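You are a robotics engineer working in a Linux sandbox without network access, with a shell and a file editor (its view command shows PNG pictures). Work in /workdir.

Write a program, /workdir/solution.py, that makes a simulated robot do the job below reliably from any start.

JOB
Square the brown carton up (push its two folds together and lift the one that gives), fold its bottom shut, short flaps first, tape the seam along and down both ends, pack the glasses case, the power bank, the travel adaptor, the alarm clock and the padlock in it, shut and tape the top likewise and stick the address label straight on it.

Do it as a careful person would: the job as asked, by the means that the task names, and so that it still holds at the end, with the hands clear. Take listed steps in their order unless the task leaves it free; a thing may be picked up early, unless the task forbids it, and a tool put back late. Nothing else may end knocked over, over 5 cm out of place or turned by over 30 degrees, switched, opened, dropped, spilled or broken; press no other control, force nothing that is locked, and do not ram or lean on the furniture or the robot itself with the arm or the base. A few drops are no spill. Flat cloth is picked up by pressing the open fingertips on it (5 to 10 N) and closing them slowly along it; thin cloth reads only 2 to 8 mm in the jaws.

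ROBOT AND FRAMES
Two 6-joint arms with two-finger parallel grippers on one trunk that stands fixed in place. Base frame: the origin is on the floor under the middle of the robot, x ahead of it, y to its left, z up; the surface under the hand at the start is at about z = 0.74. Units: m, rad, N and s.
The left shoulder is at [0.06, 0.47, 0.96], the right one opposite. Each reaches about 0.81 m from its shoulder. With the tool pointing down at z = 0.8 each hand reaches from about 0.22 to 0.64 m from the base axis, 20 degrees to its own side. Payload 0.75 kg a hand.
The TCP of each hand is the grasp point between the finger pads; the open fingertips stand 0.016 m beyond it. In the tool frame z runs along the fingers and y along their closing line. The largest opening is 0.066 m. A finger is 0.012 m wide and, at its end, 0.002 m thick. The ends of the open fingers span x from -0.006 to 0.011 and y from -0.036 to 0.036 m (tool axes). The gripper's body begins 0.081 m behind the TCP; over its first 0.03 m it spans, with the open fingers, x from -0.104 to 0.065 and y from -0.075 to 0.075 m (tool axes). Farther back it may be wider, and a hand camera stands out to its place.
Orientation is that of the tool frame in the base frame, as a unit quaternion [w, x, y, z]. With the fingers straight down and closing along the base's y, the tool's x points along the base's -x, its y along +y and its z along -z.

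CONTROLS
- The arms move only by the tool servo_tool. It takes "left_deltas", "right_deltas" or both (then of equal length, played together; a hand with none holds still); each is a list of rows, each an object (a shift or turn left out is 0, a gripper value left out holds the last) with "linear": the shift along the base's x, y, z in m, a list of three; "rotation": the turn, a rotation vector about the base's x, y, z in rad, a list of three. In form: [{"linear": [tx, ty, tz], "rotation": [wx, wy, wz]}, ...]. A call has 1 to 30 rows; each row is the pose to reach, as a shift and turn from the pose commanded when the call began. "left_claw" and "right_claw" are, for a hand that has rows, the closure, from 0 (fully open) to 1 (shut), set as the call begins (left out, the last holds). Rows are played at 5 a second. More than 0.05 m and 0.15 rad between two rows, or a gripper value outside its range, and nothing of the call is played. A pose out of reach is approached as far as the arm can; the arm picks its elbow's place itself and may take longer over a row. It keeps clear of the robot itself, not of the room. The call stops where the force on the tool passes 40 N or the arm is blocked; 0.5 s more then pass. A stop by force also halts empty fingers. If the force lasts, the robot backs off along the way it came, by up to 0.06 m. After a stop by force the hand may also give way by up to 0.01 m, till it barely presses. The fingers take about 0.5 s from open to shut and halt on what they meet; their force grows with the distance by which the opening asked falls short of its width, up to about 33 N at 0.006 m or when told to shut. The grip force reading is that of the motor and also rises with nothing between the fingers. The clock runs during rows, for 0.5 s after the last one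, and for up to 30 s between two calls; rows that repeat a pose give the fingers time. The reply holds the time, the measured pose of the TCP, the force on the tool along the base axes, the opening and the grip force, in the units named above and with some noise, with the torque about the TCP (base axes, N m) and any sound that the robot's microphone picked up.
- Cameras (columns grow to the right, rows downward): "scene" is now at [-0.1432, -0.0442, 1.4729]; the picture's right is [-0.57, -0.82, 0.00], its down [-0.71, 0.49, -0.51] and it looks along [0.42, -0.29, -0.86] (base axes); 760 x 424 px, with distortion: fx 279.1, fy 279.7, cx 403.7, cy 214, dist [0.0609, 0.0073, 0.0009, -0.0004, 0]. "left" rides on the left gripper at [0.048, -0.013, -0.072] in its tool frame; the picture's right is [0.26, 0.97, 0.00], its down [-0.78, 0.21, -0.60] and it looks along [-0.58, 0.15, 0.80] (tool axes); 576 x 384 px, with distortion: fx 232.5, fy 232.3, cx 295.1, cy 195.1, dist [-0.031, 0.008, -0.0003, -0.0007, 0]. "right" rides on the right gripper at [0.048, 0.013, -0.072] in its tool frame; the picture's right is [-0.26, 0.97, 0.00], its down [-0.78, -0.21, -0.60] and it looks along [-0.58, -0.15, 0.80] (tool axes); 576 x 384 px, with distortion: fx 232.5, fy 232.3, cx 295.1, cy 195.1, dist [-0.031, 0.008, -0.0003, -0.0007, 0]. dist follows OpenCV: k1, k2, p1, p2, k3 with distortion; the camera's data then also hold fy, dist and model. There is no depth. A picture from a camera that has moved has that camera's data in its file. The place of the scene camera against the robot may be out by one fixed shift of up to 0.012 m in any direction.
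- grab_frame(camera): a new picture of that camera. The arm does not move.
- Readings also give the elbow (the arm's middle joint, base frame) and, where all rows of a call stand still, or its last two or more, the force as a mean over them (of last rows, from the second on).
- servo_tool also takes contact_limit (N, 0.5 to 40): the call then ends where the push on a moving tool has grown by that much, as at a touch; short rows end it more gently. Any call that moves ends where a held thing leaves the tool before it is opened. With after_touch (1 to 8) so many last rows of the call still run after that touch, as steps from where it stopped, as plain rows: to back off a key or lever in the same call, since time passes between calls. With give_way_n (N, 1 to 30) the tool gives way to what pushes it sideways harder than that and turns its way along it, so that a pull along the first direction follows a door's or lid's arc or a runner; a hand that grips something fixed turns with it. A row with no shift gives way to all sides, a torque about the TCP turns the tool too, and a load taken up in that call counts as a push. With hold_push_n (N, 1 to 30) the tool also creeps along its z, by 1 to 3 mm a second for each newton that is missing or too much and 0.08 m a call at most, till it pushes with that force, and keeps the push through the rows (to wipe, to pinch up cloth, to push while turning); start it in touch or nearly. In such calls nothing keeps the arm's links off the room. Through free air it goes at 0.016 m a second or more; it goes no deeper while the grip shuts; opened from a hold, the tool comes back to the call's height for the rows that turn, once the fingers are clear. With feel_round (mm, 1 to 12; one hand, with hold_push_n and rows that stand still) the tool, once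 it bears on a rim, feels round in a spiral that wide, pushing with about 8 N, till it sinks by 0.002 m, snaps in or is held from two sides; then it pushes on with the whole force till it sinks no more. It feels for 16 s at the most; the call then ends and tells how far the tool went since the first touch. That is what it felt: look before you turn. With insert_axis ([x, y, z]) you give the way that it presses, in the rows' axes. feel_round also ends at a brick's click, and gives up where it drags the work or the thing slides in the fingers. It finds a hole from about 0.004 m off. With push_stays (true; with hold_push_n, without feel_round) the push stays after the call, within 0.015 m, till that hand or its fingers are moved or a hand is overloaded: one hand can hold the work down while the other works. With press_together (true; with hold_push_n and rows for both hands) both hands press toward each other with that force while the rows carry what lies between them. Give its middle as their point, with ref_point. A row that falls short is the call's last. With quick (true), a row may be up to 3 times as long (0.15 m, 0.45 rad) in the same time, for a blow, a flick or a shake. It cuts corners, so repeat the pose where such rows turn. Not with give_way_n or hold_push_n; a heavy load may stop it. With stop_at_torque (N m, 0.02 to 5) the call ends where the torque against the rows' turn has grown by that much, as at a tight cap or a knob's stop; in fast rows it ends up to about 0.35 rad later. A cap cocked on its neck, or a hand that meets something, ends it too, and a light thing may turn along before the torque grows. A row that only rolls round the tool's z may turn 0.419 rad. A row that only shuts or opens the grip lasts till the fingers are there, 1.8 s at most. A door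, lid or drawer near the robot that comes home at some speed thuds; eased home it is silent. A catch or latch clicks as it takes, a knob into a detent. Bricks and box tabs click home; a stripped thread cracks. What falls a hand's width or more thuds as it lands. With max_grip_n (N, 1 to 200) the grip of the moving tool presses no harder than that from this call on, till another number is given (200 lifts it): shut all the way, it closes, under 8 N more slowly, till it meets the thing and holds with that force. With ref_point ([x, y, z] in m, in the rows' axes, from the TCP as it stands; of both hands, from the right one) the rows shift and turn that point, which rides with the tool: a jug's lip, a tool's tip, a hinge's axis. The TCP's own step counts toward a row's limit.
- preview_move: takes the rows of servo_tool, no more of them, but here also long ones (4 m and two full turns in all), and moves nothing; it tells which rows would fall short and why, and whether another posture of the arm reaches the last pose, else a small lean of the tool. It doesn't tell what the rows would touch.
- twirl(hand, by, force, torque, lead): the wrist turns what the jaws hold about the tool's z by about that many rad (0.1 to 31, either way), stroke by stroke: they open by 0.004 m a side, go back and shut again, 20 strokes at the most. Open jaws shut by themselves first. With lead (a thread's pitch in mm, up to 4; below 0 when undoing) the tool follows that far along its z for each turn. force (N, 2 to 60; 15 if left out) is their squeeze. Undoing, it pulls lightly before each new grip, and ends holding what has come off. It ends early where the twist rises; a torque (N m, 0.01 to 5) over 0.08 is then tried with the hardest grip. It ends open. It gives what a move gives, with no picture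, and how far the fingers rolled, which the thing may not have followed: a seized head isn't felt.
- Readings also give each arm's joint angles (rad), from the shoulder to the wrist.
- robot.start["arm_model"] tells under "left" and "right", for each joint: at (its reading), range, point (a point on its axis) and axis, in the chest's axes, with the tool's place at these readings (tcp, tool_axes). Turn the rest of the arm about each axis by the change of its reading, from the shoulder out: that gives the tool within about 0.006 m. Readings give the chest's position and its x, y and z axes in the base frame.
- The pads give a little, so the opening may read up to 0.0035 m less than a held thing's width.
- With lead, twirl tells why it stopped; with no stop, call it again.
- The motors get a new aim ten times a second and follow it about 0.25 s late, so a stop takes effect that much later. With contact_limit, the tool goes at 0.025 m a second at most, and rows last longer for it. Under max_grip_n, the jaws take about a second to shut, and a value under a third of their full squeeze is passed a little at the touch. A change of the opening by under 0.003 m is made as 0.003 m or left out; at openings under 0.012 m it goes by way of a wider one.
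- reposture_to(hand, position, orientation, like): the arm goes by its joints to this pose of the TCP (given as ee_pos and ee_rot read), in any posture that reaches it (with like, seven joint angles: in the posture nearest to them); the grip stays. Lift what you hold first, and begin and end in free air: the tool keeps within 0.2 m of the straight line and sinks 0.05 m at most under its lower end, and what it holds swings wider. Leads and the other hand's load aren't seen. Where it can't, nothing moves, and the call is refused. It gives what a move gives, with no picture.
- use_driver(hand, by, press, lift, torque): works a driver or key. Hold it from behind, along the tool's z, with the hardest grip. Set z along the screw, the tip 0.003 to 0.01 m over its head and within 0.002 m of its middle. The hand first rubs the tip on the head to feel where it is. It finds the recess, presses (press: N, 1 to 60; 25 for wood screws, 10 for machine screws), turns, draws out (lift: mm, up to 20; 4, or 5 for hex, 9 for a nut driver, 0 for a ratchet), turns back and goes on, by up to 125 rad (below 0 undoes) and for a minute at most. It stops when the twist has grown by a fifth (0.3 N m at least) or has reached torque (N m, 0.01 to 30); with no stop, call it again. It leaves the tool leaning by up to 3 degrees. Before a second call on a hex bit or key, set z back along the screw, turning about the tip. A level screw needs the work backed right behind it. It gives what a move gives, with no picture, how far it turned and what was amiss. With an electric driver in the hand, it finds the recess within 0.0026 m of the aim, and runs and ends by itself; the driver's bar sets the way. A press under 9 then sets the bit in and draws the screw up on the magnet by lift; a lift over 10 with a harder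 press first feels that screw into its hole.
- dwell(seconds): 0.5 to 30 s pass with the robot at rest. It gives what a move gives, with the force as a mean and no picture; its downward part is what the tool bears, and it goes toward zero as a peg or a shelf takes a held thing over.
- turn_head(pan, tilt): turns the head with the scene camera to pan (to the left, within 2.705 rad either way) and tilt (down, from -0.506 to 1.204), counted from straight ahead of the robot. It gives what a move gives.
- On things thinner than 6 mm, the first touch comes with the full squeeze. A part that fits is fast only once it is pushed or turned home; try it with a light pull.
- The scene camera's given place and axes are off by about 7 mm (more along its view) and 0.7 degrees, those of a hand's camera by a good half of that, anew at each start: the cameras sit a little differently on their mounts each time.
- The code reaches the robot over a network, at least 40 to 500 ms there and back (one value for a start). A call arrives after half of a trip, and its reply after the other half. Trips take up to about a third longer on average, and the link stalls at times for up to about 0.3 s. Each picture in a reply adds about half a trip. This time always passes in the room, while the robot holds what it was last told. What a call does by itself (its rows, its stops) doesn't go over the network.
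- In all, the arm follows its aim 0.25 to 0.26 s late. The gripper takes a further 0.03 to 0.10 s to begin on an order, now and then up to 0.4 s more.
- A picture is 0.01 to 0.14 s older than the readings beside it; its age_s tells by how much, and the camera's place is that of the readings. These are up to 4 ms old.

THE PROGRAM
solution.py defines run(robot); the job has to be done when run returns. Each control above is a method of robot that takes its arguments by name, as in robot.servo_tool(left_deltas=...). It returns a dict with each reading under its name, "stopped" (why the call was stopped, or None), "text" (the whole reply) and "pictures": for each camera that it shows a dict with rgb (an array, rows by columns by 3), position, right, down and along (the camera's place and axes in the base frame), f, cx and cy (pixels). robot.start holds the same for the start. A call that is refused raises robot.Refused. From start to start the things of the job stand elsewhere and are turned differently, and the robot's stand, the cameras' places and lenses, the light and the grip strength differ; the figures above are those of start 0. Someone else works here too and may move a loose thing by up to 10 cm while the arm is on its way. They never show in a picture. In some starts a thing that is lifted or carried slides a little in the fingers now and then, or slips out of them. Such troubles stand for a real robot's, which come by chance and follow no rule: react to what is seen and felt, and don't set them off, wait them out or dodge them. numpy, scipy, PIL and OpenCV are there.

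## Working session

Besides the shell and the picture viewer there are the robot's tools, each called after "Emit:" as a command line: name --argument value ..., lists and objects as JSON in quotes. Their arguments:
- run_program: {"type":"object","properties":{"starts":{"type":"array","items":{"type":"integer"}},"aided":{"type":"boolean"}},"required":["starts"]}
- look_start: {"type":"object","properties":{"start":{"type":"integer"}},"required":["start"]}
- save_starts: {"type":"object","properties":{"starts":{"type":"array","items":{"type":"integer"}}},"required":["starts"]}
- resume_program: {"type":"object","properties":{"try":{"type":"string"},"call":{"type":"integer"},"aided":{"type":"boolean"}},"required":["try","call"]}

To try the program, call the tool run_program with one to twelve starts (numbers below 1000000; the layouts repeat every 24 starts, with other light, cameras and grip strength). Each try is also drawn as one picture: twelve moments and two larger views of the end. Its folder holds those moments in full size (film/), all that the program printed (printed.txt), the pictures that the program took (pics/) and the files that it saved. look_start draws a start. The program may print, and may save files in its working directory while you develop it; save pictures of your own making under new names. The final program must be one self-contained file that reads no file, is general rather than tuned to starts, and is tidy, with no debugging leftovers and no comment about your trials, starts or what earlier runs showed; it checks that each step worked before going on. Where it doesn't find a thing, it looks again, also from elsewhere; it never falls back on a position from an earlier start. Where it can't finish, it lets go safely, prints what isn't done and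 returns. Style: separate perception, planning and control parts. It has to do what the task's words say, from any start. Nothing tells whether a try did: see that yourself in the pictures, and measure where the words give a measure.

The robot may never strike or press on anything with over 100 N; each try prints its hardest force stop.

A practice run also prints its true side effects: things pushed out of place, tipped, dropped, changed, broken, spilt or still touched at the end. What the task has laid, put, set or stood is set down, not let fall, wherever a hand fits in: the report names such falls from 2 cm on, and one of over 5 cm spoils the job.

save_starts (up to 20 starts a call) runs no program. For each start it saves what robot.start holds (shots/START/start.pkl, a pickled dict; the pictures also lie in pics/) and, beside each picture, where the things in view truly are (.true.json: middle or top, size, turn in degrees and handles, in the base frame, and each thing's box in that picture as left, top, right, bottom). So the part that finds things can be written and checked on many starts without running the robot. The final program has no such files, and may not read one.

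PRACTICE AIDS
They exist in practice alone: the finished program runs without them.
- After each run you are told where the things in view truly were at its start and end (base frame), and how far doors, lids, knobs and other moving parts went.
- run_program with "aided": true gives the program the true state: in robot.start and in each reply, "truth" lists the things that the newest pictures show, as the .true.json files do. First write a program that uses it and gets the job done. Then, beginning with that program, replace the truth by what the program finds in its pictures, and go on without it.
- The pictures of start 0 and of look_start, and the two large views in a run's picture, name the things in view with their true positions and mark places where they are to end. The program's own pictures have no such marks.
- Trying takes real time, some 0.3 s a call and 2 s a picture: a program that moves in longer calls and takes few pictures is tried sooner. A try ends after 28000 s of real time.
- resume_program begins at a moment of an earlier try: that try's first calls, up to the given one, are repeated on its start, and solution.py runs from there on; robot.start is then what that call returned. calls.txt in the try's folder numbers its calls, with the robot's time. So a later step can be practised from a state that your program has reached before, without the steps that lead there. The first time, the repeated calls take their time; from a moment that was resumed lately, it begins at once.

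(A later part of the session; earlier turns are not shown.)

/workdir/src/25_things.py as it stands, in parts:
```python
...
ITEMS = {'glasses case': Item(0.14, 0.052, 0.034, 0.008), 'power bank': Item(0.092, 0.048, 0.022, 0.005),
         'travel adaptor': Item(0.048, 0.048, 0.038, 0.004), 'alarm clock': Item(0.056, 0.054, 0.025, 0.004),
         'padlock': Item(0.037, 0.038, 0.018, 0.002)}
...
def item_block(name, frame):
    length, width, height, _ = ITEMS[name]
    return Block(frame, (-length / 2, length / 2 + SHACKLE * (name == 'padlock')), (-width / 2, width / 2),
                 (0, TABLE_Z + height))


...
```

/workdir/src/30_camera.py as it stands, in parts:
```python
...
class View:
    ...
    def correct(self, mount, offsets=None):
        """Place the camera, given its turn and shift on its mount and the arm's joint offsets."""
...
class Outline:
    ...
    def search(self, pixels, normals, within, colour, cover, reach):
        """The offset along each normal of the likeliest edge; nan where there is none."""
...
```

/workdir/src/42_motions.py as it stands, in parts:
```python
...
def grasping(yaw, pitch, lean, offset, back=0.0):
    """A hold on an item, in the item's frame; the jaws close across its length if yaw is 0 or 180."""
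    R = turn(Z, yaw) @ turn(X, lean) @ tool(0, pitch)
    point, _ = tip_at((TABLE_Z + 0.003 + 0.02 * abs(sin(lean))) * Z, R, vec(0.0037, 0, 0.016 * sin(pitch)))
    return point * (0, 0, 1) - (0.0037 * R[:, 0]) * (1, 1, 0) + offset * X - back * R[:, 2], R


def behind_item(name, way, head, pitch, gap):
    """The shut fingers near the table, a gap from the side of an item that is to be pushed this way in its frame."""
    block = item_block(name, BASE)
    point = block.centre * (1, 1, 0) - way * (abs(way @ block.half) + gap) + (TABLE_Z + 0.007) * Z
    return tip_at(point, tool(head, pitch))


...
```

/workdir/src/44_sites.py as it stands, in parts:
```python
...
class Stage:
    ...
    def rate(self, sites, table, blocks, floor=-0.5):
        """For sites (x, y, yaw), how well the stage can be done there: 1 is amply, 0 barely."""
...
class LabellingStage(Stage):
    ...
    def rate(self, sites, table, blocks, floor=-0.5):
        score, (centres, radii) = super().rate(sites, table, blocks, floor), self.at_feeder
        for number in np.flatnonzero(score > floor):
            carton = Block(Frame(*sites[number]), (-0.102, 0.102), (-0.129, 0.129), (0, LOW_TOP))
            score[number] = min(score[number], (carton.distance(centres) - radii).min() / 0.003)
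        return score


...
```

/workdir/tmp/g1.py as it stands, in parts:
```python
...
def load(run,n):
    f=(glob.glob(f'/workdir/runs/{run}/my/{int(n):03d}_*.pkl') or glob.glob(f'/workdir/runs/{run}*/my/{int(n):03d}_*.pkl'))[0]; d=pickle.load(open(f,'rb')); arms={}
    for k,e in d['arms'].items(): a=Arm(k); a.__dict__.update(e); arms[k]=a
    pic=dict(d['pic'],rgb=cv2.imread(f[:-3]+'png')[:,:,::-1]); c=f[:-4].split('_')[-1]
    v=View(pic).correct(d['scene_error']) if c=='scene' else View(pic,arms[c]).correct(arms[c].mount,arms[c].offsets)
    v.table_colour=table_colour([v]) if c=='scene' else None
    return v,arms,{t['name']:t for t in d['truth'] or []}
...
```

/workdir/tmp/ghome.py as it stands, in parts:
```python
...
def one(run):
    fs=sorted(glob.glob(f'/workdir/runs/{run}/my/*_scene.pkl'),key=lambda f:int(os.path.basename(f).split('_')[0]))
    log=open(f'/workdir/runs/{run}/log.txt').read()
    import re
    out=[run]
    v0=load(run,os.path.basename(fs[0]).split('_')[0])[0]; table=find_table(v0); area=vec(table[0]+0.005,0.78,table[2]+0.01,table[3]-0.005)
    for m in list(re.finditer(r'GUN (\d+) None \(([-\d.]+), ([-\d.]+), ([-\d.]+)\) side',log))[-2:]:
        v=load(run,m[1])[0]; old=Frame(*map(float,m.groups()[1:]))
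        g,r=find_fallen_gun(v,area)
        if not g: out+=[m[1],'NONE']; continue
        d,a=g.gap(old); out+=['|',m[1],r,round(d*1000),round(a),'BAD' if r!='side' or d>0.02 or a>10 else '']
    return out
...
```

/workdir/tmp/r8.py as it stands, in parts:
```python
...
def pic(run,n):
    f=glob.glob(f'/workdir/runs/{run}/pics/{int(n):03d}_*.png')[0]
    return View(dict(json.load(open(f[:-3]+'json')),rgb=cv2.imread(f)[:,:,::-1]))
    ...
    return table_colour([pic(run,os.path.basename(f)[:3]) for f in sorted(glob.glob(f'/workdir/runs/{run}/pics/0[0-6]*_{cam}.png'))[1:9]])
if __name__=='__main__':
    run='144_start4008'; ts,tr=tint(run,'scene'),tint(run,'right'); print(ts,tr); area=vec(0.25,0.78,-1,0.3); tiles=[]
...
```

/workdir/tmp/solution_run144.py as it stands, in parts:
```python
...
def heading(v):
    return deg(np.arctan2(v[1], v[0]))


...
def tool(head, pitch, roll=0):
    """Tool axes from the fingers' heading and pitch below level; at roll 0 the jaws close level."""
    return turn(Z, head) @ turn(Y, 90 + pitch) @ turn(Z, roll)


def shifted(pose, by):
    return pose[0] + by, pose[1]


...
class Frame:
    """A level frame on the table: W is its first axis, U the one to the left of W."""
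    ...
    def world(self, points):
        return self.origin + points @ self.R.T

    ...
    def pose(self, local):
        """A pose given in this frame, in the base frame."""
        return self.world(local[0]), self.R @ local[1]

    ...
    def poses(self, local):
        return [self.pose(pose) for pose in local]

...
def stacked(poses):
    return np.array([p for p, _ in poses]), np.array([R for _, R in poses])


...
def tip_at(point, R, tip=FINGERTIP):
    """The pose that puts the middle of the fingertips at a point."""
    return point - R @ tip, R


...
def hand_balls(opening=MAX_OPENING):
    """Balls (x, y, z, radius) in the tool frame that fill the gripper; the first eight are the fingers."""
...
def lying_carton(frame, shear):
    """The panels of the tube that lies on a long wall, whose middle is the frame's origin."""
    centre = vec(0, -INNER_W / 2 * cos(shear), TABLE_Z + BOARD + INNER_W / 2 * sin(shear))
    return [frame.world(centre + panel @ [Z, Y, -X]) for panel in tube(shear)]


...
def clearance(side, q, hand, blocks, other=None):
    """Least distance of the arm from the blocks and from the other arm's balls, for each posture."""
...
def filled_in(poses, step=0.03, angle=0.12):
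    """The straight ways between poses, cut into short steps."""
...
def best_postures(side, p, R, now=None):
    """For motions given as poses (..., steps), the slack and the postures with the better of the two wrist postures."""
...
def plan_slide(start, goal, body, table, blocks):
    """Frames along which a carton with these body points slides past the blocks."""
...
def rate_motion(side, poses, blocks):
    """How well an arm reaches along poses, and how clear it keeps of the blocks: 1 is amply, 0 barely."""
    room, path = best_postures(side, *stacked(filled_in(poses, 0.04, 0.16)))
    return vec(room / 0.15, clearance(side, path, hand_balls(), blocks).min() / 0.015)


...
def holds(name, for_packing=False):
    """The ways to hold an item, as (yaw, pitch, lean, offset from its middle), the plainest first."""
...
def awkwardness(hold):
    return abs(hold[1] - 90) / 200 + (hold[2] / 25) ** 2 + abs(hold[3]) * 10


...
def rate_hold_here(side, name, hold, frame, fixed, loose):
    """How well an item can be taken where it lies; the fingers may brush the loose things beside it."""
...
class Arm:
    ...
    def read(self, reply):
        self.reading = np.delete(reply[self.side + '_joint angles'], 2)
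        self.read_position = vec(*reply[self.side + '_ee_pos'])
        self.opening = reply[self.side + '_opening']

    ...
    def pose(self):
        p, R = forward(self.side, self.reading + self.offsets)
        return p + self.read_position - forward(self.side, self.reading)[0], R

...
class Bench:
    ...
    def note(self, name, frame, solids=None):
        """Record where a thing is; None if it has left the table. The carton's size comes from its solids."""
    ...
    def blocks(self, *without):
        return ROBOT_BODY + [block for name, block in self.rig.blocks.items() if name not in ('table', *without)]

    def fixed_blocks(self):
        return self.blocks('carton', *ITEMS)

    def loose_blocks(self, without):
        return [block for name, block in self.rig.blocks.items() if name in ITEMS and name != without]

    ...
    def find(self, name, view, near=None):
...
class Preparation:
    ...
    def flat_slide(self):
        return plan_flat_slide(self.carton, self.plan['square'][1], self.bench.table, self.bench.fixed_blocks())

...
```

View /workdir/tmp/v.png

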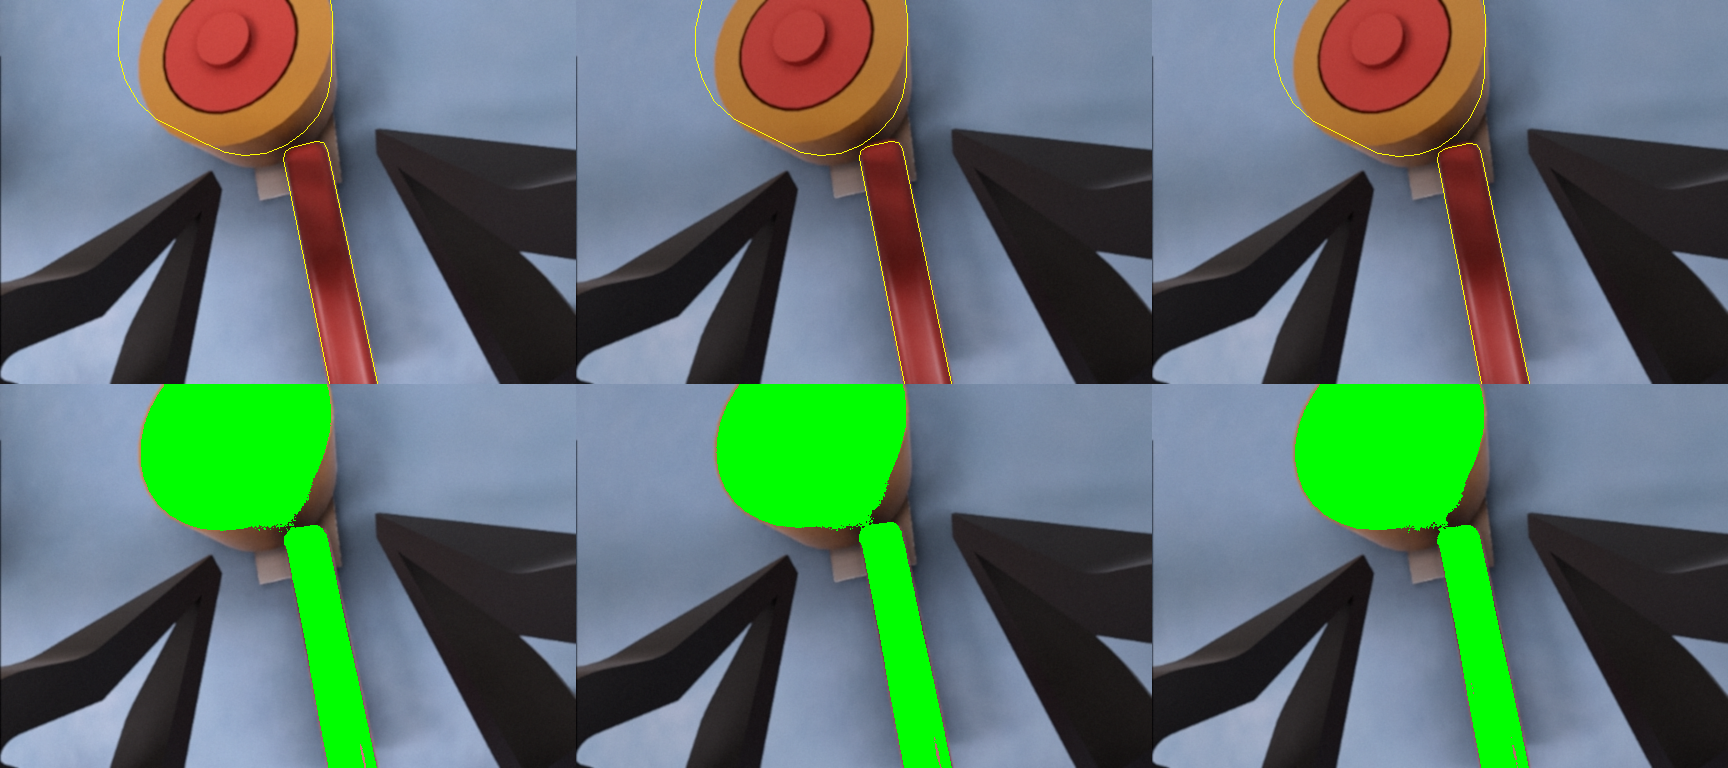

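```bash
cd /workdir && sed -n '/STEP 3/,/STEP 4/p' runs/145_start4012/log.txt | cut -c1-120; cat > tmp/r12.py <<'E'
import sys; sys.path.insert(0,'/workdir/tmp')
from r8 import *
import re
def job(run,n): return pickle.load(open(f'/workdir/runs/{run}/st/{n}.pk','rb'))[0]
def stepno(run,k): return int(re.search(rf'STEP {k} .* (\d+) t=',open(f'/workdir/runs/{run}/log.txt').read())[1])
if __name__=='__main__':
    j=job('145_start4012',stepno('145_start4012',3)); b=j.bench; print(b.table,j.carton,{k:v[1] for k,v in j.plan.items()})
    for n in (127,130,140,150):
        v=pic('144_start4012',n).correct(j.rig.scene_error); v.table_colour=b.tints['scene']; f=b.find('carton',v,j.carton); b.note('carton',f,lying_carton(f,2))
        st,site=j.plan['square']; print(n,f,st.rate(np.array([f.numbers,site.numbers]),b.table,b.fixed_blocks(),-9))
        for frames,hands in j.flat_slide():
            print('   ',frames[0],frames[-1],{s:round(float(best_postures(s,*stacked(filled_in([shifted(frames[0].pose(p),0.04*Z)]+[fr.pose(p) for fr in frames])))[0]),2) for s,p in hands.items()},{s:p[0] for s,p in hands.items()})
E
python3 tmp/r12.py; grep -n "def on_flat_carton" -A8 src/42_motions.py; sed -n 1,212p src/44_sites.py
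```

```text
STEP 3 slide the flat carton into reach 103 t=289 cpu=59
[104 t=292] l p=[0.176 0.616 1.089] e=[0 1 0] re=[0 0 0] f=[1 1 0] op=0.066
[105 t=293] r p=[ 0.175 -0.617  1.09 ] e=[ 0 -1  1] re=[0 0 0] f=[ 2 -4  2] op=0.066
[107 t=298] r p=[ 0.513 -0.333  0.807] e=[-1  0  0] re=[0 0 0] f=[-10  -4   3] op=0.066
[108 t=299] r p=[ 0.515 -0.333  0.771] e=[1 0 3] re=[0 0 0] f=[0 0 8] op=0.066
[109 t=301] r p=[ 0.515 -0.333  0.77 ] e=[1 0 3] re=[ 0 -1  1] f=[-2 -1 20] op=0.066
[110 t=304] r p=[ 0.391 -0.251  0.77 ] e=[ 2 -4  3] re=[-1  0  1] f=[9 1 9] op=0.066
[111 t=306] r p=[ 0.392 -0.249  0.771] e=[ 3 -1  3] re=[ 0 -1  0] f=[ 4  1 -2] op=0.066
[112 t=307] r p=[ 0.389 -0.248  0.817] e=[ 0  0 -1] re=[0 0 0] f=[ 0 -2 -7] op=0.066
[113 t=308] l p=[0.176 0.616 1.089] e=[0 1 0] re=[0 0 0] f=[ 0  1 -1] op=0.066
[114 t=312] r p=[ 0.176 -0.618  1.091] e=[ 0 -2  2] re=[0 0 0] f=[ 0  0 -3] op=0.066
STEP 4 square the carton up 115 t=312 cpu=60
[ 0.2547  1.1028 -1.0541  0.3113  0.1467] (0.5355, -0.3049, -9.5) {'tape bottom': (0.4200, -0.2550, 30.0), 'shut bottom': (0.4100, -0.2550, 26.0), 'stand up': (0.4000, -0.2550, 18.0), 'square': (0.3900, -0.2400, 10.0), 'turn over': (0.4200, -0.2550, 14.0), 'pack': (0.4200, -0.2850, 14.0), 'tape top': (0.3900, -0.2700, 22.0), 'shut top': (0.3900, -0.2550, 14.0), 'label': (0.3700, -0.2400, 2.0)}
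127 (0.5352, -0.3051, -9.5) [-3.4926  1.2628]
    (0.5352, -0.3051, -9.5) (0.4100, -0.2200, -9.5) {'right': 0.65} {'right': array([-0.0162, -0.0308,  0.7674])}
    (0.4100, -0.2200, -9.5) (0.3900, -0.2400, 10.0) {'left': 0.19, 'right': 0.79} {'left': array([-0.0191,  0.1032,  0.7646]), 'right': array([-0.0133, -0.1697,  0.7673])}
130 (0.5350, -0.3050, -9.4) [-3.4926  1.2628]
    (0.5350, -0.3050, -9.4) (0.4100, -0.2200, -9.4) {'right': 0.65} {'right': array([-0.0162, -0.0308,  0.7674])}
    (0.4100, -0.2200, -9.4) (0.3900, -0.2400, 10.0) {'left': 0.19, 'right': 0.79} {'left': array([-0.0191,  0.1032,  0.7646]), 'right': array([-0.0133, -0.1697,  0.7673])}
140 (0.3725, -0.2330, 29.8) [-1.9834  1.2628]
    (0.3725, -0.2330, 29.8) (0.3800, -0.1900, 29.8) {'right': 0.78} {'right': array([-0.0153, -0.03  ,  0.7674])}
    (0.3800, -0.1900, 29.8) (0.3900, -0.2400, 10.0) {'left': -0.48, 'right': 0.76} {'left': array([-0.0157,  0.104 ,  0.7647]), 'right': array([-0.015 , -0.17  ,  0.7674])}
150 (0.3850, -0.2051, 28.3) [-0.7235  1.2628]
    (0.3850, -0.2051, 28.3) (0.3900, -0.2400, 10.0) {'left': -0.3, 'right': 0.77} {'left': array([-0.0158,  0.104 ,  0.7647]), 'right': array([-0.0149, -0.17  ,  0.7674])}
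36:def on_flat_carton(side, u, frame):
37-    """An open hand pressed on the flat carton; the farther off that lies, the more it leans toward its shoulder."""
38-    point = vec(-0.015, u, 0.751)
39-    reach = frame.world(point) - SHOULDER[side]
40-    return tip_at(point, tool(heading(reach) - frame.yaw, np.interp(norm(reach[:2]), (0.3, 0.45, 0.7), (85, 70, 42))))
41-
42-
43-def at_low_fold(back=0.0):
44-    """The left fingertips on the table against the flat carton's left fold."""
# ======================================================================== planning: where the carton is worked on

class Stage:
    """What one stage of the work needs: the hands' motions, and room and table for the carton, in its frame."""

    def __init__(self, motions, body, feet):
        self.motions = [(side, *stacked(filled_in(poses, 0.04, 0.16))) for side, poses in motions]
        self.body, self.feet = body, np.array([(w, u, TABLE_Z) for w, u in feet]).reshape(-1, 3)

    def __add__(self, other):
        both = Stage([], np.r_[self.body, other.body], np.r_[self.feet, other.feet][:, :2])
        both.motions = self.motions + other.motions
        return both

    def rate(self, sites, table, blocks, floor=-0.5):
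        """For sites (x, y, yaw), how well the stage can be done there: 1 is amply, 0 barely."""
        R, origin = about(2, rad(sites[:, 2])), np.c_[sites[:, :2], np.zeros(len(sites))]
        feet = origin[:, None] + self.feet @ R.swapaxes(1, 2)
        score = on_table(table, feet).min(1) / 0.02
        live = score > floor
        body = origin[live, None] + self.body @ R[live].swapaxes(1, 2)
        score[live] = np.minimum(score[live], np.min([block.distance(body).min(1) for block in blocks], 0) / 0.02)
        for clear in (False, True):
            for side, p, axes in self.motions:
                live = score > floor
                room, paths = best_postures(side, origin[live, None] + p @ R[live].swapaxes(1, 2), R[live, None] @ axes)
                rating = clearance(side, paths, hand_balls(), blocks).min(1) / 0.015 if clear else room / 0.15
                score[live] = np.minimum(score[live], rating)
        return score

    def swept(self, site):
        """Balls (x, y, z, radius) that the carton and the arms pass through at a site."""
        balls = [np.c_[site.world(self.body), np.full(len(self.body), 0.015)]]
        for side, p, axes in self.motions:
            centres, radii = arm_balls(side, best_postures(side, site.world(p), site.R @ axes)[1], hand_balls())
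            balls.append(np.c_[centres.reshape(-1, 3), np.tile(radii, len(centres))])
        return np.concatenate(balls)


def on_table(table, points):
    """How far points lie within the table's edges."""
    return -Block(BASE, table[:2], table[2:4], (0, 2)).distance(points)


def slab(w, u, z, step=0.03):
    """Points that fill a level rectangle."""
    ws, us = (np.linspace(low, high, int((high - low) / step) + 2) for low, high in (w, u))
    return np.array([(a, b, z) for a in ws for b in us])


FOOTPRINT = slab((-0.102, 0.102), (-0.129, 0.129), TABLE_Z + 0.01)
FLAT_PRINT = slab((-0.148, 0.148), (-0.32, 0.13), TABLE_Z + 0.01)
TUBE_HULL = np.r_[tuple(slab((-0.148, 0.148), (-0.129, 0.129), z) for z in (-0.102, 0, 0.102))]
HALF_SHUT_HULL = np.r_[tuple(slab((-0.102, 0.102), (-0.129, 0.129), z) for z in (-0.157, -0.06, 0.04))]
STANDING_FEET = ((-0.06, -0.12), (-0.06, 0.12))


def sliding_stage(hold):
    return Stage([(side, [hold(end, gap) for gap in (0.035, 0)]) for side, end in END_OF.items()], FOOTPRINT, ())


def squaring_stage():
    rising = [at_rising_fold(2, 0.02)] + [raising_fold(shear) for shear, _, _ in SQUARING] + [at_rising_fold(140, 0.06)]
    motions = [('left', [shifted(at_low_fold(0.02), 0.04 * Z), at_low_fold(), LEFT_ASIDE]), ('right', rising)]
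    motions += [(side, [shifted(standing_up(*step, end), -0.06 * Y) for step in ((0, 0.84),) + STANDING_UP[:2]])
                for side, end in END_OF.items()]
    return Stage(motions, FLAT_PRINT, ((-0.06, -0.32), (-0.06, 0.14)))


def standing_up_stage():
    return Stage([(side, [standing_up(*step, end) for step in STANDING_UP] + [standing_up(*STANDING_UP[-1], end, 0.03)])
                  for side, end in END_OF.items()], FOOTPRINT, STANDING_FEET)


def closing_stage(top):
    motions = [(side, [on_short_flap(end, 0, top, 0.03)] + [on_short_flap(end, angle, top) for angle in (0, 60, most)])
               for side, end, most in (('left', 1, 100), ('right', -1, 118))]
    motions += [('left', [pinching(side, 0, top, 0.15)] + [pinching(side, angle, top) for angle in (0, 40, 78)])
                for side in (1, -1)]
    motions += [('right', [fork(top, 0.1), fork(top, 0)])]
    return Stage(motions, FOOTPRINT, ((-0.07, -0.11), (-0.07, 0.11))) + sliding_stage(partial(beside_standing, top))


def taping_stage(top):
    motions = [('right', taping_way(top) + [taping(0.165, -0.037, -35, top)]), ('left', holding_way(top)),
               ('right', [pressing_near_flap(40, top, 0.04), pressing_near_flap(90, top)])]
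    feet = ((-0.09, 0), (-0.03, 0.06)) if top == HIGH_TOP else ((-0.05, -0.02), (-0.04, 0.06))
    return Stage(motions, FOOTPRINT, feet) + sliding_stage(partial(beside_standing, top))


def gun_stage():
    body = slab((-0.15, 0.16), (-0.06, 0.06), GUN_Z)
    return Stage([('right', [at_gun(back=0.08), at_gun(), at_gun(GUN_DROOP)])], body, body[:, :2])


def turning_stage():
    return Stage([(side, [turning_over(*TURNING_OVER[0], end, 0.03)]
                   + [turning_over(*step, end) for step in TURNING_OVER])
                  for side, end in END_OF.items()], FOOTPRINT, STANDING_FEET)


def packing_stage():
    return Stage([('right', stowing(name)) for name in ITEMS], FOOTPRINT, STANDING_FEET)


class LabellingStage(Stage):
    """The left hand comes to the label as far askew as it needs to, and the carton has to keep out of its way."""

    def __init__(self, label):
        options = {skew: best_postures('left', *stacked(filled_in(label.poses(peeling(skew)))))
                   for skew in range(0, -45, -5)}
        self.skew = max(options, key=lambda skew: min(options[skew][0], 0.2) + skew / 400)
        self.at_feeder = arm_balls('left', options[self.skew][1], hand_balls(MAX_OPENING / 2))
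        dabs = [dabbing(LABEL_SPOT.at(w, u, 0), gap)
                for w, u, gap in ((0.06, 0.03, 0.05), (0.06, 0.03, 0), (-0.06, -0.03, 0))]
        super().__init__([('left', laying(self.skew) + leaving_label(self.skew)), ('right', dabs)],
                         FOOTPRINT, STANDING_FEET)
        self.motions += sliding_stage(partial(beside_standing, LOW_TOP, lean=-15)).motions

    def rate(self, sites, table, blocks, floor=-0.5):
        score, (centres, radii) = super().rate(sites, table, blocks, floor), self.at_feeder
        for number in np.flatnonzero(score > floor):
            carton = Block(Frame(*sites[number]), (-0.102, 0.102), (-0.129, 0.129), (0, LOW_TOP))
            score[number] = min(score[number], (carton.distance(centres) - radii).min() / 0.003)
        return score


SITES = np.stack(np.meshgrid(np.arange(0.3, 0.58, 0.01), np.arange(-0.42, -0.05, 0.015), np.arange(-10, 55, 4)), -1)


def choose_site(stage, table, blocks, near):
    """The best site for a stage, also if the carton is a little off it; among ample ones, the nearest to a frame."""
    sites = SITES.reshape(-1, 3)
    for floor in (0.3, -0.5, -9):
        score = np.maximum(stage.rate(sites, table, blocks, floor), floor).reshape(SITES.shape[:-1])
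        if score.max() > floor + 0.5:
            break
    merit = np.minimum(score, 1) + np.minimum(minimum_filter(score, 3), 0.7)
    return Frame(*sites[np.argmax(merit.ravel() - 2 * norm((sites - near.numbers) * (1, 1, 0.003), axis=1))])


def plan_sites(table, blocks, flat, label):
    """For each stage of the work, the stage and a site that is near to the neighbouring stage's."""
    right_of_middle = Frame(0.42, -0.27, 25)
    plan = {}
    for name, stage, near in (('tape bottom', taping_stage(HIGH_TOP), right_of_middle),
                              ('shut bottom', closing_stage(HIGH_TOP), 'tape bottom'),
                              ('stand up', standing_up_stage(), 'shut bottom'), ('square', squaring_stage(), flat),
                              ('turn over', turning_stage(), 'tape bottom'),
                              ('pack', turning_stage() + packing_stage(), Frame(0.42, -0.3, 12)),
                              ('tape top', taping_stage(LOW_TOP), right_of_middle),
                              ('shut top', closing_stage(LOW_TOP), 'tape top'),
                              ('label', LabellingStage(label), 'tape top')):
        plan[name] = stage, choose_site(stage, table, blocks, plan[near][1] if near in plan else near)
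    return plan


def frames_between(a, b, count):
    ends = np.array([a.numbers, (b.x, b.y, a.yaw + wrap(b.yaw - a.yaw))])
    return [Frame(*values) for values in np.linspace(*ends, count)]


def plan_slide(start, goal, body, table, blocks):
    """Frames along which a carton with these body points slides past the blocks."""
    halfway = frames_between(start, goal, 3)[1]

    def way(bend):
        middle = Frame(*(halfway.numbers + bend))
        return frames_between(start, middle, 4) + frames_between(middle, goal, 4)[1:]

    def merit(bend):
        points = np.array([frame.world(body) for frame in way(bend)[1:]])
        room = min(min(block.distance(points).min() for block in blocks), halfway.x + bend[0] - table[0] - 0.05)
        return min(room, 0.02) - 0.05 * norm(bend * (1, 1, 0.003))

    swing = wrap(goal.yaw - start.yaw) / 2
    return way(max(np.array(list(product((0, -0.025, -0.05), (0, -0.03, 0.03), (0, -swing, swing)))), key=merit))


def rate_motion(side, poses, blocks):
    """How well an arm reaches along poses, and how clear it keeps of the blocks: 1 is amply, 0 barely."""
    room, path = best_postures(side, *stacked(filled_in(poses, 0.04, 0.16)))
    return vec(room / 0.15, clearance(side, path, hand_balls(), blocks).min() / 0.015)


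def rate_slide(hold, frames, blocks):
    """How well the arms take the carton through frames with a hold(end, gap): 1 is amply, 0 barely."""
    ways = {side: [frames[0].pose(hold(end, 0.035)), *(frame.pose(hold(end, 0)) for frame in frames),
                   frames[-1].pose(hold(end, 0.035))] for side, end in END_OF.items()}
    ratings = [min(1, *rate_motion(side, way, blocks) / 0.6) for side, way in ways.items()]
    return 0.8 * min(ratings) + 0.2 * max(ratings)


def plan_shift(top, start, goal, table, blocks):
    """The frame to slide the standing carton to next on its way to a goal, and the hold for that.

    Only the level left hand grips well enough to draw it along W; the carton is turned back if that hand has no room.
    """
    def best(first, last, backs, leans):
        holds = [partial(beside_standing, top, lean=lean, w=w) for w in (0, 0.045, -0.045) for lean in leans]
        slides = {back: plan_slide(first, last.moved(yaw=-back), FOOTPRINT, table, blocks) for back in backs}
        return max(((rate_slide(hold, frames, blocks) - 0.03 * back, frames[-1], hold)
                    for back, frames in slides.items() for hold in holds), key=lambda option: option[0])

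    if abs(start.local(goal.origin)[0]) > 0.015:
        direct, turned = (best(first, goal, (0, 8, 16), [0]) for first in (start, start.moved(yaw=-14)))
        if direct[0] > min(turned[0] - 0.3, 0.2):
            return direct[1:]
        goal = start.moved(yaw=-14)
    return best(start, goal, [0], (0, 15, -15))[1:]
```

```bash
cd /workdir && cat > tmp/r12b.py <<'E'
import sys; sys.path.insert(0,'/workdir/tmp')
from r12 import *
j=job('145_start4012',stepno('145_start4012',3)); b=j.bench; goal=j.plan['square'][1]
for start in (Frame(0.385,-0.205,28.3),Frame(0.3725,-0.233,30),Frame(0.36,-0.22,45)):
    frames=plan_slide(start,goal,FLAT_PRINT,b.table,b.fixed_blocks()); print(start,frames[3])
    for w,u in product((-0.015,0.04,0.09),(0.095,0.12)):
        o=[]
        for sw,dp in product((0,-15,15),(0,-10,-18)):
            pt=vec(w,u,0.751); reach=frames[3].world(pt)-SHOULDER['left']
            p=tip_at(pt,tool(heading(reach)-frames[3].yaw+sw,dp+np.interp(norm(reach[:2]),(0.3,0.45,0.7),(85,70,42))))
            way=[shifted(frames[0].pose(p),0.04*Z)]+[fr.pose(p) for fr in frames]; r=rate_motion('left',way,b.fixed_blocks())
            o.append(f'{r[0]*0.15:5.2f}/{r[1]*15:3.0f}')
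        print('  ',w,u,' '.join(o))
print('--- 4016')
j=job('145_start4016',165); b=j.bench; n='power bank'; f=b.places[n]; fixed,loose=b.blocks(*ITEMS),b.loose_blocks(n)
print(b.table,f,b.places['label'],j.rig.blocks['feeder'].centre,j.rig.blocks['feeder'].half,{k:b.places[k] for k in ITEMS})
res=[]
for side in SIDES:
    for h in holds(n):
        p,R=stacked(f.poses([grasping(*h,0.07),grasping(*h,0.03),grasping(*h)])); room,path=best_postures(side,p,R)
        res.append((rate_hold_here(side,n,h,f,fixed,loose)-awkwardness(h),side,h,room,clearance(side,path,hand_balls(ITEMS[n].width+0.01),loose+fixed).min(),clearance(side,path,hand_balls(),fixed).min()))
for r in sorted(res,key=lambda r:-r[0])[:8]: print(np.round(r[0],2),r[1],r[2],np.round(r[3:],3))
for way,gap in product((X,-X,Y,-Y),(0.018,0.026,0.035)):
    o=[]
    for side,pitch,swing in product(SIDES,(90,70,58,48,38,30),(0,-25,25)):
        head=heading(f.origin-SHOULDER[side])+swing-f.yaw; st=behind_item(n,way,head,pitch,gap); en=shifted(st,(0.08+gap)*way)
        room,path=best_postures(side,*stacked(filled_in(f.poses([shifted(st,0.04*Z),st,en]))))
        fr=clearance(side,path,hand_balls(0),fixed+loose).min(); f2=clearance(side,path[:3],hand_balls(0),[item_block(n,f)]).min()
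        o.append((min(room/0.15,fr/0.01,f2/0.01),side,pitch,swing,round(room,2),round(fr,3),round(f2,3)))
    print(way,gap,max(o))
E
python3 tmp/r12b.py; grep -n "def behind_item" -A16 src/42_motions.py; grep -n "def on_item" -A6 src/42_motions.py;  grep -n "def feeder_block" -A5 src/25_things.py; grep -n "def grasping" -A8 src/42_motions.py; grep -h PUSH runs/1[23]*/log.txt runs/141*/log.txt | cut -c1-140 | sort | uniq | head -60
```

```text
(0.3850, -0.2050, 28.3) (0.3875, -0.2525, 10.0)
   -0.015 0.095 -0.09/ 31  0.19/  3  0.16/-23 -0.95/ 39  0.17/ 32  0.14/ 16  0.16/ 18  0.17/-11  0.14/-30
   -0.015 0.12 -0.11/ 21  0.26/  5  0.24/-21 -1.28/ 28  0.24/ 22  0.21/  8  0.24/ 18  0.24/-10  0.21/-34
   0.04 0.095  0.13/ 56  0.14/ 32  0.12/ 13 -0.51/ 41  0.11/ 42  0.09/ 44  0.10/ 46  0.11/ 10  0.09/-16
   0.04 0.12 -0.31/ 55  0.21/ 24  0.19/  2  0.18/ 45  0.19/ 47  0.16/ 39  0.18/ 42  0.19/  6  0.16/-23
   0.09 0.095  0.04/ 21 -0.09/ 21  0.06/ 22 -0.93/ -1 -0.01/ -1  0.03/  1  0.01/ 35  0.04/ 39  0.03/ 22
   0.09 0.12 -0.13/ 19  0.16/ 21  0.13/ 22  0.12/  3  0.13/  4  0.11/  6  0.12/ 31  0.13/ 31  0.11/  9
(0.3725, -0.2330, 30.0) (0.3813, -0.2365, 10.0)
   -0.015 0.095  0.06/ 18 -0.09/ -1  0.17/-23 -0.01/ 24 -0.14/ 18  0.17/  0  0.10/ 13  0.10/-14  0.07/-36
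   -0.015 0.12  0.04/  8 -0.08/ -2  0.24/-25 -0.08/ 13 -0.18/  6  0.25/ -5  0.19/  8  0.18/-14  0.15/-28
   0.04 0.095 -0.10/ 50  0.06/ 17  0.15/ -6 -0.54/ 41  0.04/ 43  0.12/ 31  0.13/ 36  0.12/  0  0.08/-29
   0.04 0.12 -0.14/ 50  0.09/ 16  0.22/-11 -0.42/ 45  0.04/ 41  0.19/ 21  0.21/ 36  0.20/  6  0.16/-21
   0.09 0.095  0.09/ 21 -0.13/ 22  0.09/ 23 -0.82/ -1 -0.15/ -0  0.06/  2  0.06/ 35  0.08/ 26  0.06/  4
   0.09 0.12 -0.31/ 19  0.18/ 21  0.16/ 16 -1.27/  3  0.16/  4  0.13/  7  0.15/ 31  0.16/ 18  0.14/ -8
(0.3600, -0.2200, 45.0) (0.3750, -0.2300, 27.5)
   -0.015 0.095  0.17/-10 -0.08/-18  0.16/-34  0.07/ -2 -0.01/ -7  0.06/-11  0.14/-12 -0.56/-29  0.11/-38
   -0.015 0.12  0.22/-21 -0.10/-34  0.23/-39  0.16/-18 -0.05/-23  0.14/-27  0.22/-22 -0.51/-34  0.19/-45
   0.04 0.095  0.05/ 28 -0.26/  9  0.11/-19 -0.54/ 24  0.01/ 14 -0.00/ 10  0.15/ 23 -1.41/ -7  0.15/-31
   0.04 0.12  0.09/ 13 -0.28/  3  0.19/-17 -0.30/ 18  0.11/ 12  0.09/  4  0.22/ 13 -1.61/ -7  0.23/-25
   0.09 0.095 -0.10/ -4 -0.46/ -9  0.05/ -7 -1.59/ -2 -0.13/-19 -0.09/-28  0.06/ 15  0.11/  9  0.10/-20
   0.09 0.12 -0.06/ -0 -0.46/ -5  0.13/ -6 -1.09/ -3  0.03/-16  0.02/-29  0.15/ 12  0.18/  9  0.17/-14
--- 4016
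[ 0.2569  1.1091 -0.9494  0.415   0.213 ] (0.5071, 0.0971, -4.0) (0.5147, 0.2049, 1.1) [0.0075 0.     0.4085] [0.0725 0.06   0.4085] {'glasses case': (0.3800, 0.2400, 60.0), 'power bank': (0.5071, 0.0971, -4.0), 'travel adaptor': (0.3200, -0.6200, 90.0), 'alarm clock': (0.3200, -0.7800, 30.0), 'padlock': (0.4800, -0.8200, 150.0)}
-1.96 left (0, 75, 12, 0.0276) [-0.079 -0.002 -0.005]
-2.26 left (180, 105, -12, 0.0276) [-0.001 -0.003 -0.007]
-2.33 left (0, 75, 12, 0) [ 0.167 -0.004 -0.008]
-2.58 left (0, 60, 12, 0.0276) [ 0.21  -0.004 -0.007]
-2.63 left (180, 105, -12, 0) [ 0.196 -0.005 -0.009]
-2.9 left (180, 90, -12, -0.0276) [-0.178 -0.006 -0.009]
-2.94 left (180, 120, -12, 0.0276) [ 0.222 -0.005 -0.009]
-2.95 left (0, 60, 12, 0) [ 0.281 -0.006 -0.01 ]
141:def behind_item(name, way, head, pitch, gap):
142-    """The shut fingers near the table, a gap from the side of an item that is to be pushed this way in its frame."""
143-    block = item_block(name, BASE)
144-    point = block.centre * (1, 1, 0) - way * (abs(way @ block.half) + gap) + (TABLE_Z + 0.007) * Z
145-    return tip_at(point, tool(head, pitch))
146-
147-
148-def on_item(name, head, pitch):
149-    """The shut fingers on the middle of an item's top."""
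150-    return tip_at((TABLE_Z + ITEMS[name].height) * Z, tool(head, pitch))
151-
152-
153-def stowing(name):
154-    """The right hand's way from over the open carton down to an item's place; it leans to keep off the flaps."""
155-    lane, u, end, tilt = PLACES[name]
156-    R = turn(Y, -15 * lane) @ turn(X, tilt * end) @ tool(-90 * end, 90)
157-    entry = vec(0.024 * lane, end * (0.02 + 0.09 * sin(tilt)), FLOOR)
148:def on_item(name, head, pitch):
149-    """The shut fingers on the middle of an item's top."""
150-    return tip_at((TABLE_Z + ITEMS[name].height) * Z, tool(head, pitch))
151-
152-
153-def stowing(name):
154-    """The right hand's way from over the open carton down to an item's place; it leans to keep off the flaps."""
114:def feeder_block(label):
115-    return Block(label, (-LABEL_LENGTH / 2, 0.08), (-0.06, 0.06), (0, LABEL_Z + 0.002))
116-
117-
134:def grasping(yaw, pitch, lean, offset, back=0.0):
135-    """A hold on an item, in the item's frame; the jaws close across its length if yaw is 0 or 180."""
136-    R = turn(Z, yaw) @ turn(X, lean) @ tool(0, pitch)
137-    point, _ = tip_at((TABLE_Z + 0.003 + 0.02 * abs(sin(lean))) * Z, R, vec(0.0037, 0, 0.016 * sin(pitch)))
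138-    return point * (0, 0, 1) - (0.0037 * R[:, 0]) * (1, 1, 0) + offset * X - back * R[:, 2], R
139-
140-
141-def behind_item(name, way, head, pitch, gap):
142-    """The shut fingers near the table, a gap from the side of an item that is to be pushed this way in its frame."""
PUSH 101 padlock (0.6017, -0.1273, 171.7) -0.1 ('right', array([-0.139,  0.02 ,  0.   ]))
PUSH 1020 padlock (0.5115, -0.4102, 410.7) -0.4 ('right', array([ 0.047, -0.039,  0.   ]))
PUSH 1066 padlock (0.5430, -0.4377, 410.4) -0.4 ('right', array([-0.047,  0.039,  0.   ]))
PUSH 111 padlock (0.6156, -0.0993, 194.8) -0.2 ('right', array([ 0.016, -0.059,  0.   ]))
PUSH 1112 padlock (0.5165, -0.4247, 213.6) -0.4 ('right', array([0.051, 0.034, 0.   ]))
PUSH 116 padlock (0.5568, 0.0619, 110.0) -3.5 ('left', array([-0.048,  0.132,  0.   ]), 0, 48)
PUSH 117 padlock (0.5963, -0.0376, 335.4) -2.3 ('right', array([-0.119,  0.055,  0.   ]))
PUSH 1170 padlock (0.5321, -0.4073, 207.2) -0.4 ('right', array([-0.062, -0.032,  0.   ]))
PUSH 118 padlock (0.5941, -0.0742, 285.3) -2.2 ('right', array([-0.096, -0.026,  0.   ]))
PUSH 118 padlock (0.6626, -0.1024, 179.7) -1.1 None
PUSH 120 padlock (0.6625, -0.1021, 184.1) -0.7 ('right', array([-0.07 , -0.005,  0.   ]), 8, 48)
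PUSH 121 power bank (0.5022, -0.1411, 71.7) -0.4 ('right', array([-0.066,  0.022,  0.   ]), 0, 70)
PUSH 1216 padlock (0.4842, -0.4302, 81.9) -0.4 ('right', array([-0.06 ,  0.009,  0.   ]))
PUSH 124 padlock (0.6156, -0.0993, 194.8) -0.2 ('right', array([ 0.016, -0.059,  0.   ]))
PUSH 130 padlock (0.6626, -0.1024, 179.7) -1.1 None
PUSH 134 padlock (0.5081, 0.0740, 86.2) -3.0 ('left', array([0.007, 0.1  , 0.   ]))
PUSH 137 padlock (0.6156, -0.0993, 194.8) -0.2 ('right', array([ 0.016, -0.059,  0.   ]))
PUSH 142 padlock (0.5488, 0.1484, 49.6) -1.6 ('left', array([-0.03 ,  0.026,  0.   ]), 8, 70)
PUSH 142 padlock (0.6626, -0.1024, 179.7) -1.1 None
PUSH 147 padlock (0.5647, -0.0118, 169.6) 0.0 ('right', array([-0.138,  0.025,  0.   ]))
PUSH 150 padlock (0.5028, -0.0751, 159.4) -1.0 ('right', array([-0.085,  0.032,  0.   ]))
PUSH 150 padlock (0.6156, -0.0993, 194.8) -0.2 ('right', array([ 0.016, -0.059,  0.   ]))
PUSH 154 padlock (0.6626, -0.1024, 179.7) -1.1 None
PUSH 163 padlock (0.6156, -0.0993, 194.8) -0.2 ('right', array([ 0.016, -0.059,  0.   ]))
PUSH 163 power bank (0.4726, -0.1112, 51.4) -0.4 ('left', array([-0.038, -0.048,  0.   ]), 0, 48)
PUSH 166 padlock (0.6626, -0.1024, 179.7) -1.1 None
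PUSH 171 power bank (0.5070, 0.0969, 173.9) -0.8 ('left', array([-0.13 ,  0.014,  0.   ]))
PUSH 176 padlock (0.6156, -0.0993, 194.8) -0.2 ('right', array([ 0.016, -0.059,  0.   ]))
PUSH 178 padlock (0.6626, -0.1024, 179.7) -1.1 None
PUSH 205 power bank (0.4490, -0.1458, 54.4) -0.4 ('right', array([0.036, 0.05 , 0.   ]), 0, 90)
PUSH 249 power bank (0.4649, -0.1296, 49.5) -0.4 ('left', array([-0.04 , -0.046,  0.   ]), 0, 38)
PUSH 293 power bank (0.4328, -0.1775, 52.2) -0.4 ('right', array([0.043, 0.055, 0.   ]), 0, 90)
PUSH 335 power bank (0.4491, -0.1560, 56.1) -0.4 ('right', array([-0.051,  0.034,  0.   ]), 0, 90)
PUSH 379 power bank (0.4329, -0.1182, 43.0) -0.4 ('right', array([0.045, 0.042, 0.   ]), 0, 90)
PUSH 421 power bank (0.4626, -0.0904, 44.0) -0.4 ('left', array([-0.044, -0.042,  0.   ]), 0, 58)
PUSH 463 power bank (0.4409, -0.1277, 51.0) -0.4 ('right', array([0.038, 0.047, 0.   ]), 0, 90)
PUSH 507 power bank (0.4551, -0.1116, 43.0) -0.4 ('left', array([-0.051, -0.048,  0.   ]), 0, 48)
PUSH 551 power bank (0.4168, -0.1582, 52.7) -0.4 ('right', array([0.037, 0.049, 0.   ]), 0, 90)
PUSH 593 power bank (0.4341, -0.1351, 52.2) -0.4 ('right', array([0.037, 0.048, 0.   ]), 0, 90)
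PUSH 623 padlock (0.4383, -0.0660, 330.0) -0.4 ('left', array([0.07 , 0.121, 0.   ]))
PUSH 637 power bank (0.4472, -0.1178, 52.3) -0.4 ('right', array([0.037, 0.048, 0.   ]), 0, 90)
PUSH 66 padlock (0.5852, 0.0283, 125.2) -0.1 None
PUSH 68 padlock (0.5817, 0.0318, 129.4) -0.0 None
PUSH 68 padlock (0.5919, 0.0353, 129.8) -0.2 None
PUSH 681 power bank (0.4616, -0.0994, 52.1) -0.4 ('left', array([-0.037, -0.048,  0.   ]), 0, 48)
PUSH 723 power bank (0.4461, -0.1252, 52.5) -0.4 ('right', array([0.037, 0.048, 0.   ]), 0, 90)
PUSH 765 power bank (0.4716, -0.0923, 52.1) -0.4 ('left', array([-0.037, -0.048,  0.   ]), 0, 48)
PUSH 790 padlock (0.4000, -0.4200, 60.0) -0.4 ('right', array([ 0.046, -0.027,  0.   ]))
PUSH 809 power bank (0.4389, -0.1422, 54.6) -0.4 ('right', array([0.035, 0.05 , 0.   ]), 0, 90)
PUSH 82 padlock (0.6511, -0.0978, 189.3) 0.0 ('right', array([-0.039, -0.006,  0.   ]), 8, 48)
PUSH 836 padlock (0.4201, -0.4439, 49.6) -0.4 ('right', array([0.04 , 0.046, 0.   ]))
PUSH 851 power bank (0.4538, -0.1215, 50.4) -0.4 ('left', array([-0.039, -0.047,  0.   ]), 0, 48)
PUSH 882 padlock (0.4599, -0.3975, 212.5) -0.4 ('right', array([ 0.038, -0.059,  0.   ]))
PUSH 895 power bank (0.4163, -0.1620, 51.7) -0.4 ('right', array([0.038, 0.048, 0.   ]), 0, 90)
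PUSH 928 padlock (0.4756, -0.4309, 59.8) -0.4 ('right', array([0.031, 0.053, 0.   ]))
PUSH 939 power bank (0.4362, -0.1360, 52.1) -0.4 ('right', array([0.038, 0.048, 0.   ]), 0, 90)
PUSH 97 padlock (0.6505, -0.0990, 184.3) -0.1 None
PUSH 974 padlock (0.4885, -0.3940, 430.1) -0.4 ('right', array([ 0.05 , -0.018,  0.   ]))
PUSH 98 padlock (0.6156, -0.0993, 194.8) -0.2 ('right', array([ 0.016, -0.059,  0.   ]))
PUSH 983 power bank (0.4621, -0.0982, 51.4) -0.4 ('left', array([-0.038, -0.048,  0.   ]), 0, 48)Traceback (most recent call last):
  File "/workdir/tmp/r12b.py", line 29, in <module>
    o.append((min(room/0.15,fr/0.01,f2/0.01),side,pitch,swing,round(room,2),round(fr,3),round(f2,3)))
                                                              ~~~~~^^^^^^^^
TypeError: type numpy.ndarray doesn't define __round__ method
```

```bash
cd /workdir; ls; wc -l src/*.py; cat dev/build
```

```text
dev
pics
runs
shots
solution.py
src
start0
tmp
    29 src/00_head.py
   143 src/10_geometry.py
   142 src/20_arm.py
   117 src/25_things.py
   306 src/30_camera.py
    63 src/32_calibration.py
   228 src/34_finding.py
   113 src/40_route.py
   268 src/42_motions.py
   258 src/44_sites.py
   203 src/46_moving_items.py
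   233 src/50_control.py
   124 src/55_bench.py
   272 src/60_job.py
   152 src/62_erecting.py
   145 src/64_shutting.py
    84 src/65_gun.py
    99 src/66_taping.py
    86 src/68_packing.py
    72 src/70_labelling.py
    31 src/90_run.py
  3168 total
#!/bin/bash
# dev/build : the final program ; dev/build dev : the dev script
cd /workdir
if [ "$1" = dev ]; then printf "import sys; sys.path.insert(0,'/workdir/dev')\nfrom core import *\ndef run(robot): whole(robot${2:+,$2})\n" > solution.py
else python3 - <<'P'
import glob
open('solution.py','w').write('\n\n\n'.join(open(f).read().strip('\n') for f in sorted(glob.glob('src/*.py')))+'\n')
P
fi
```

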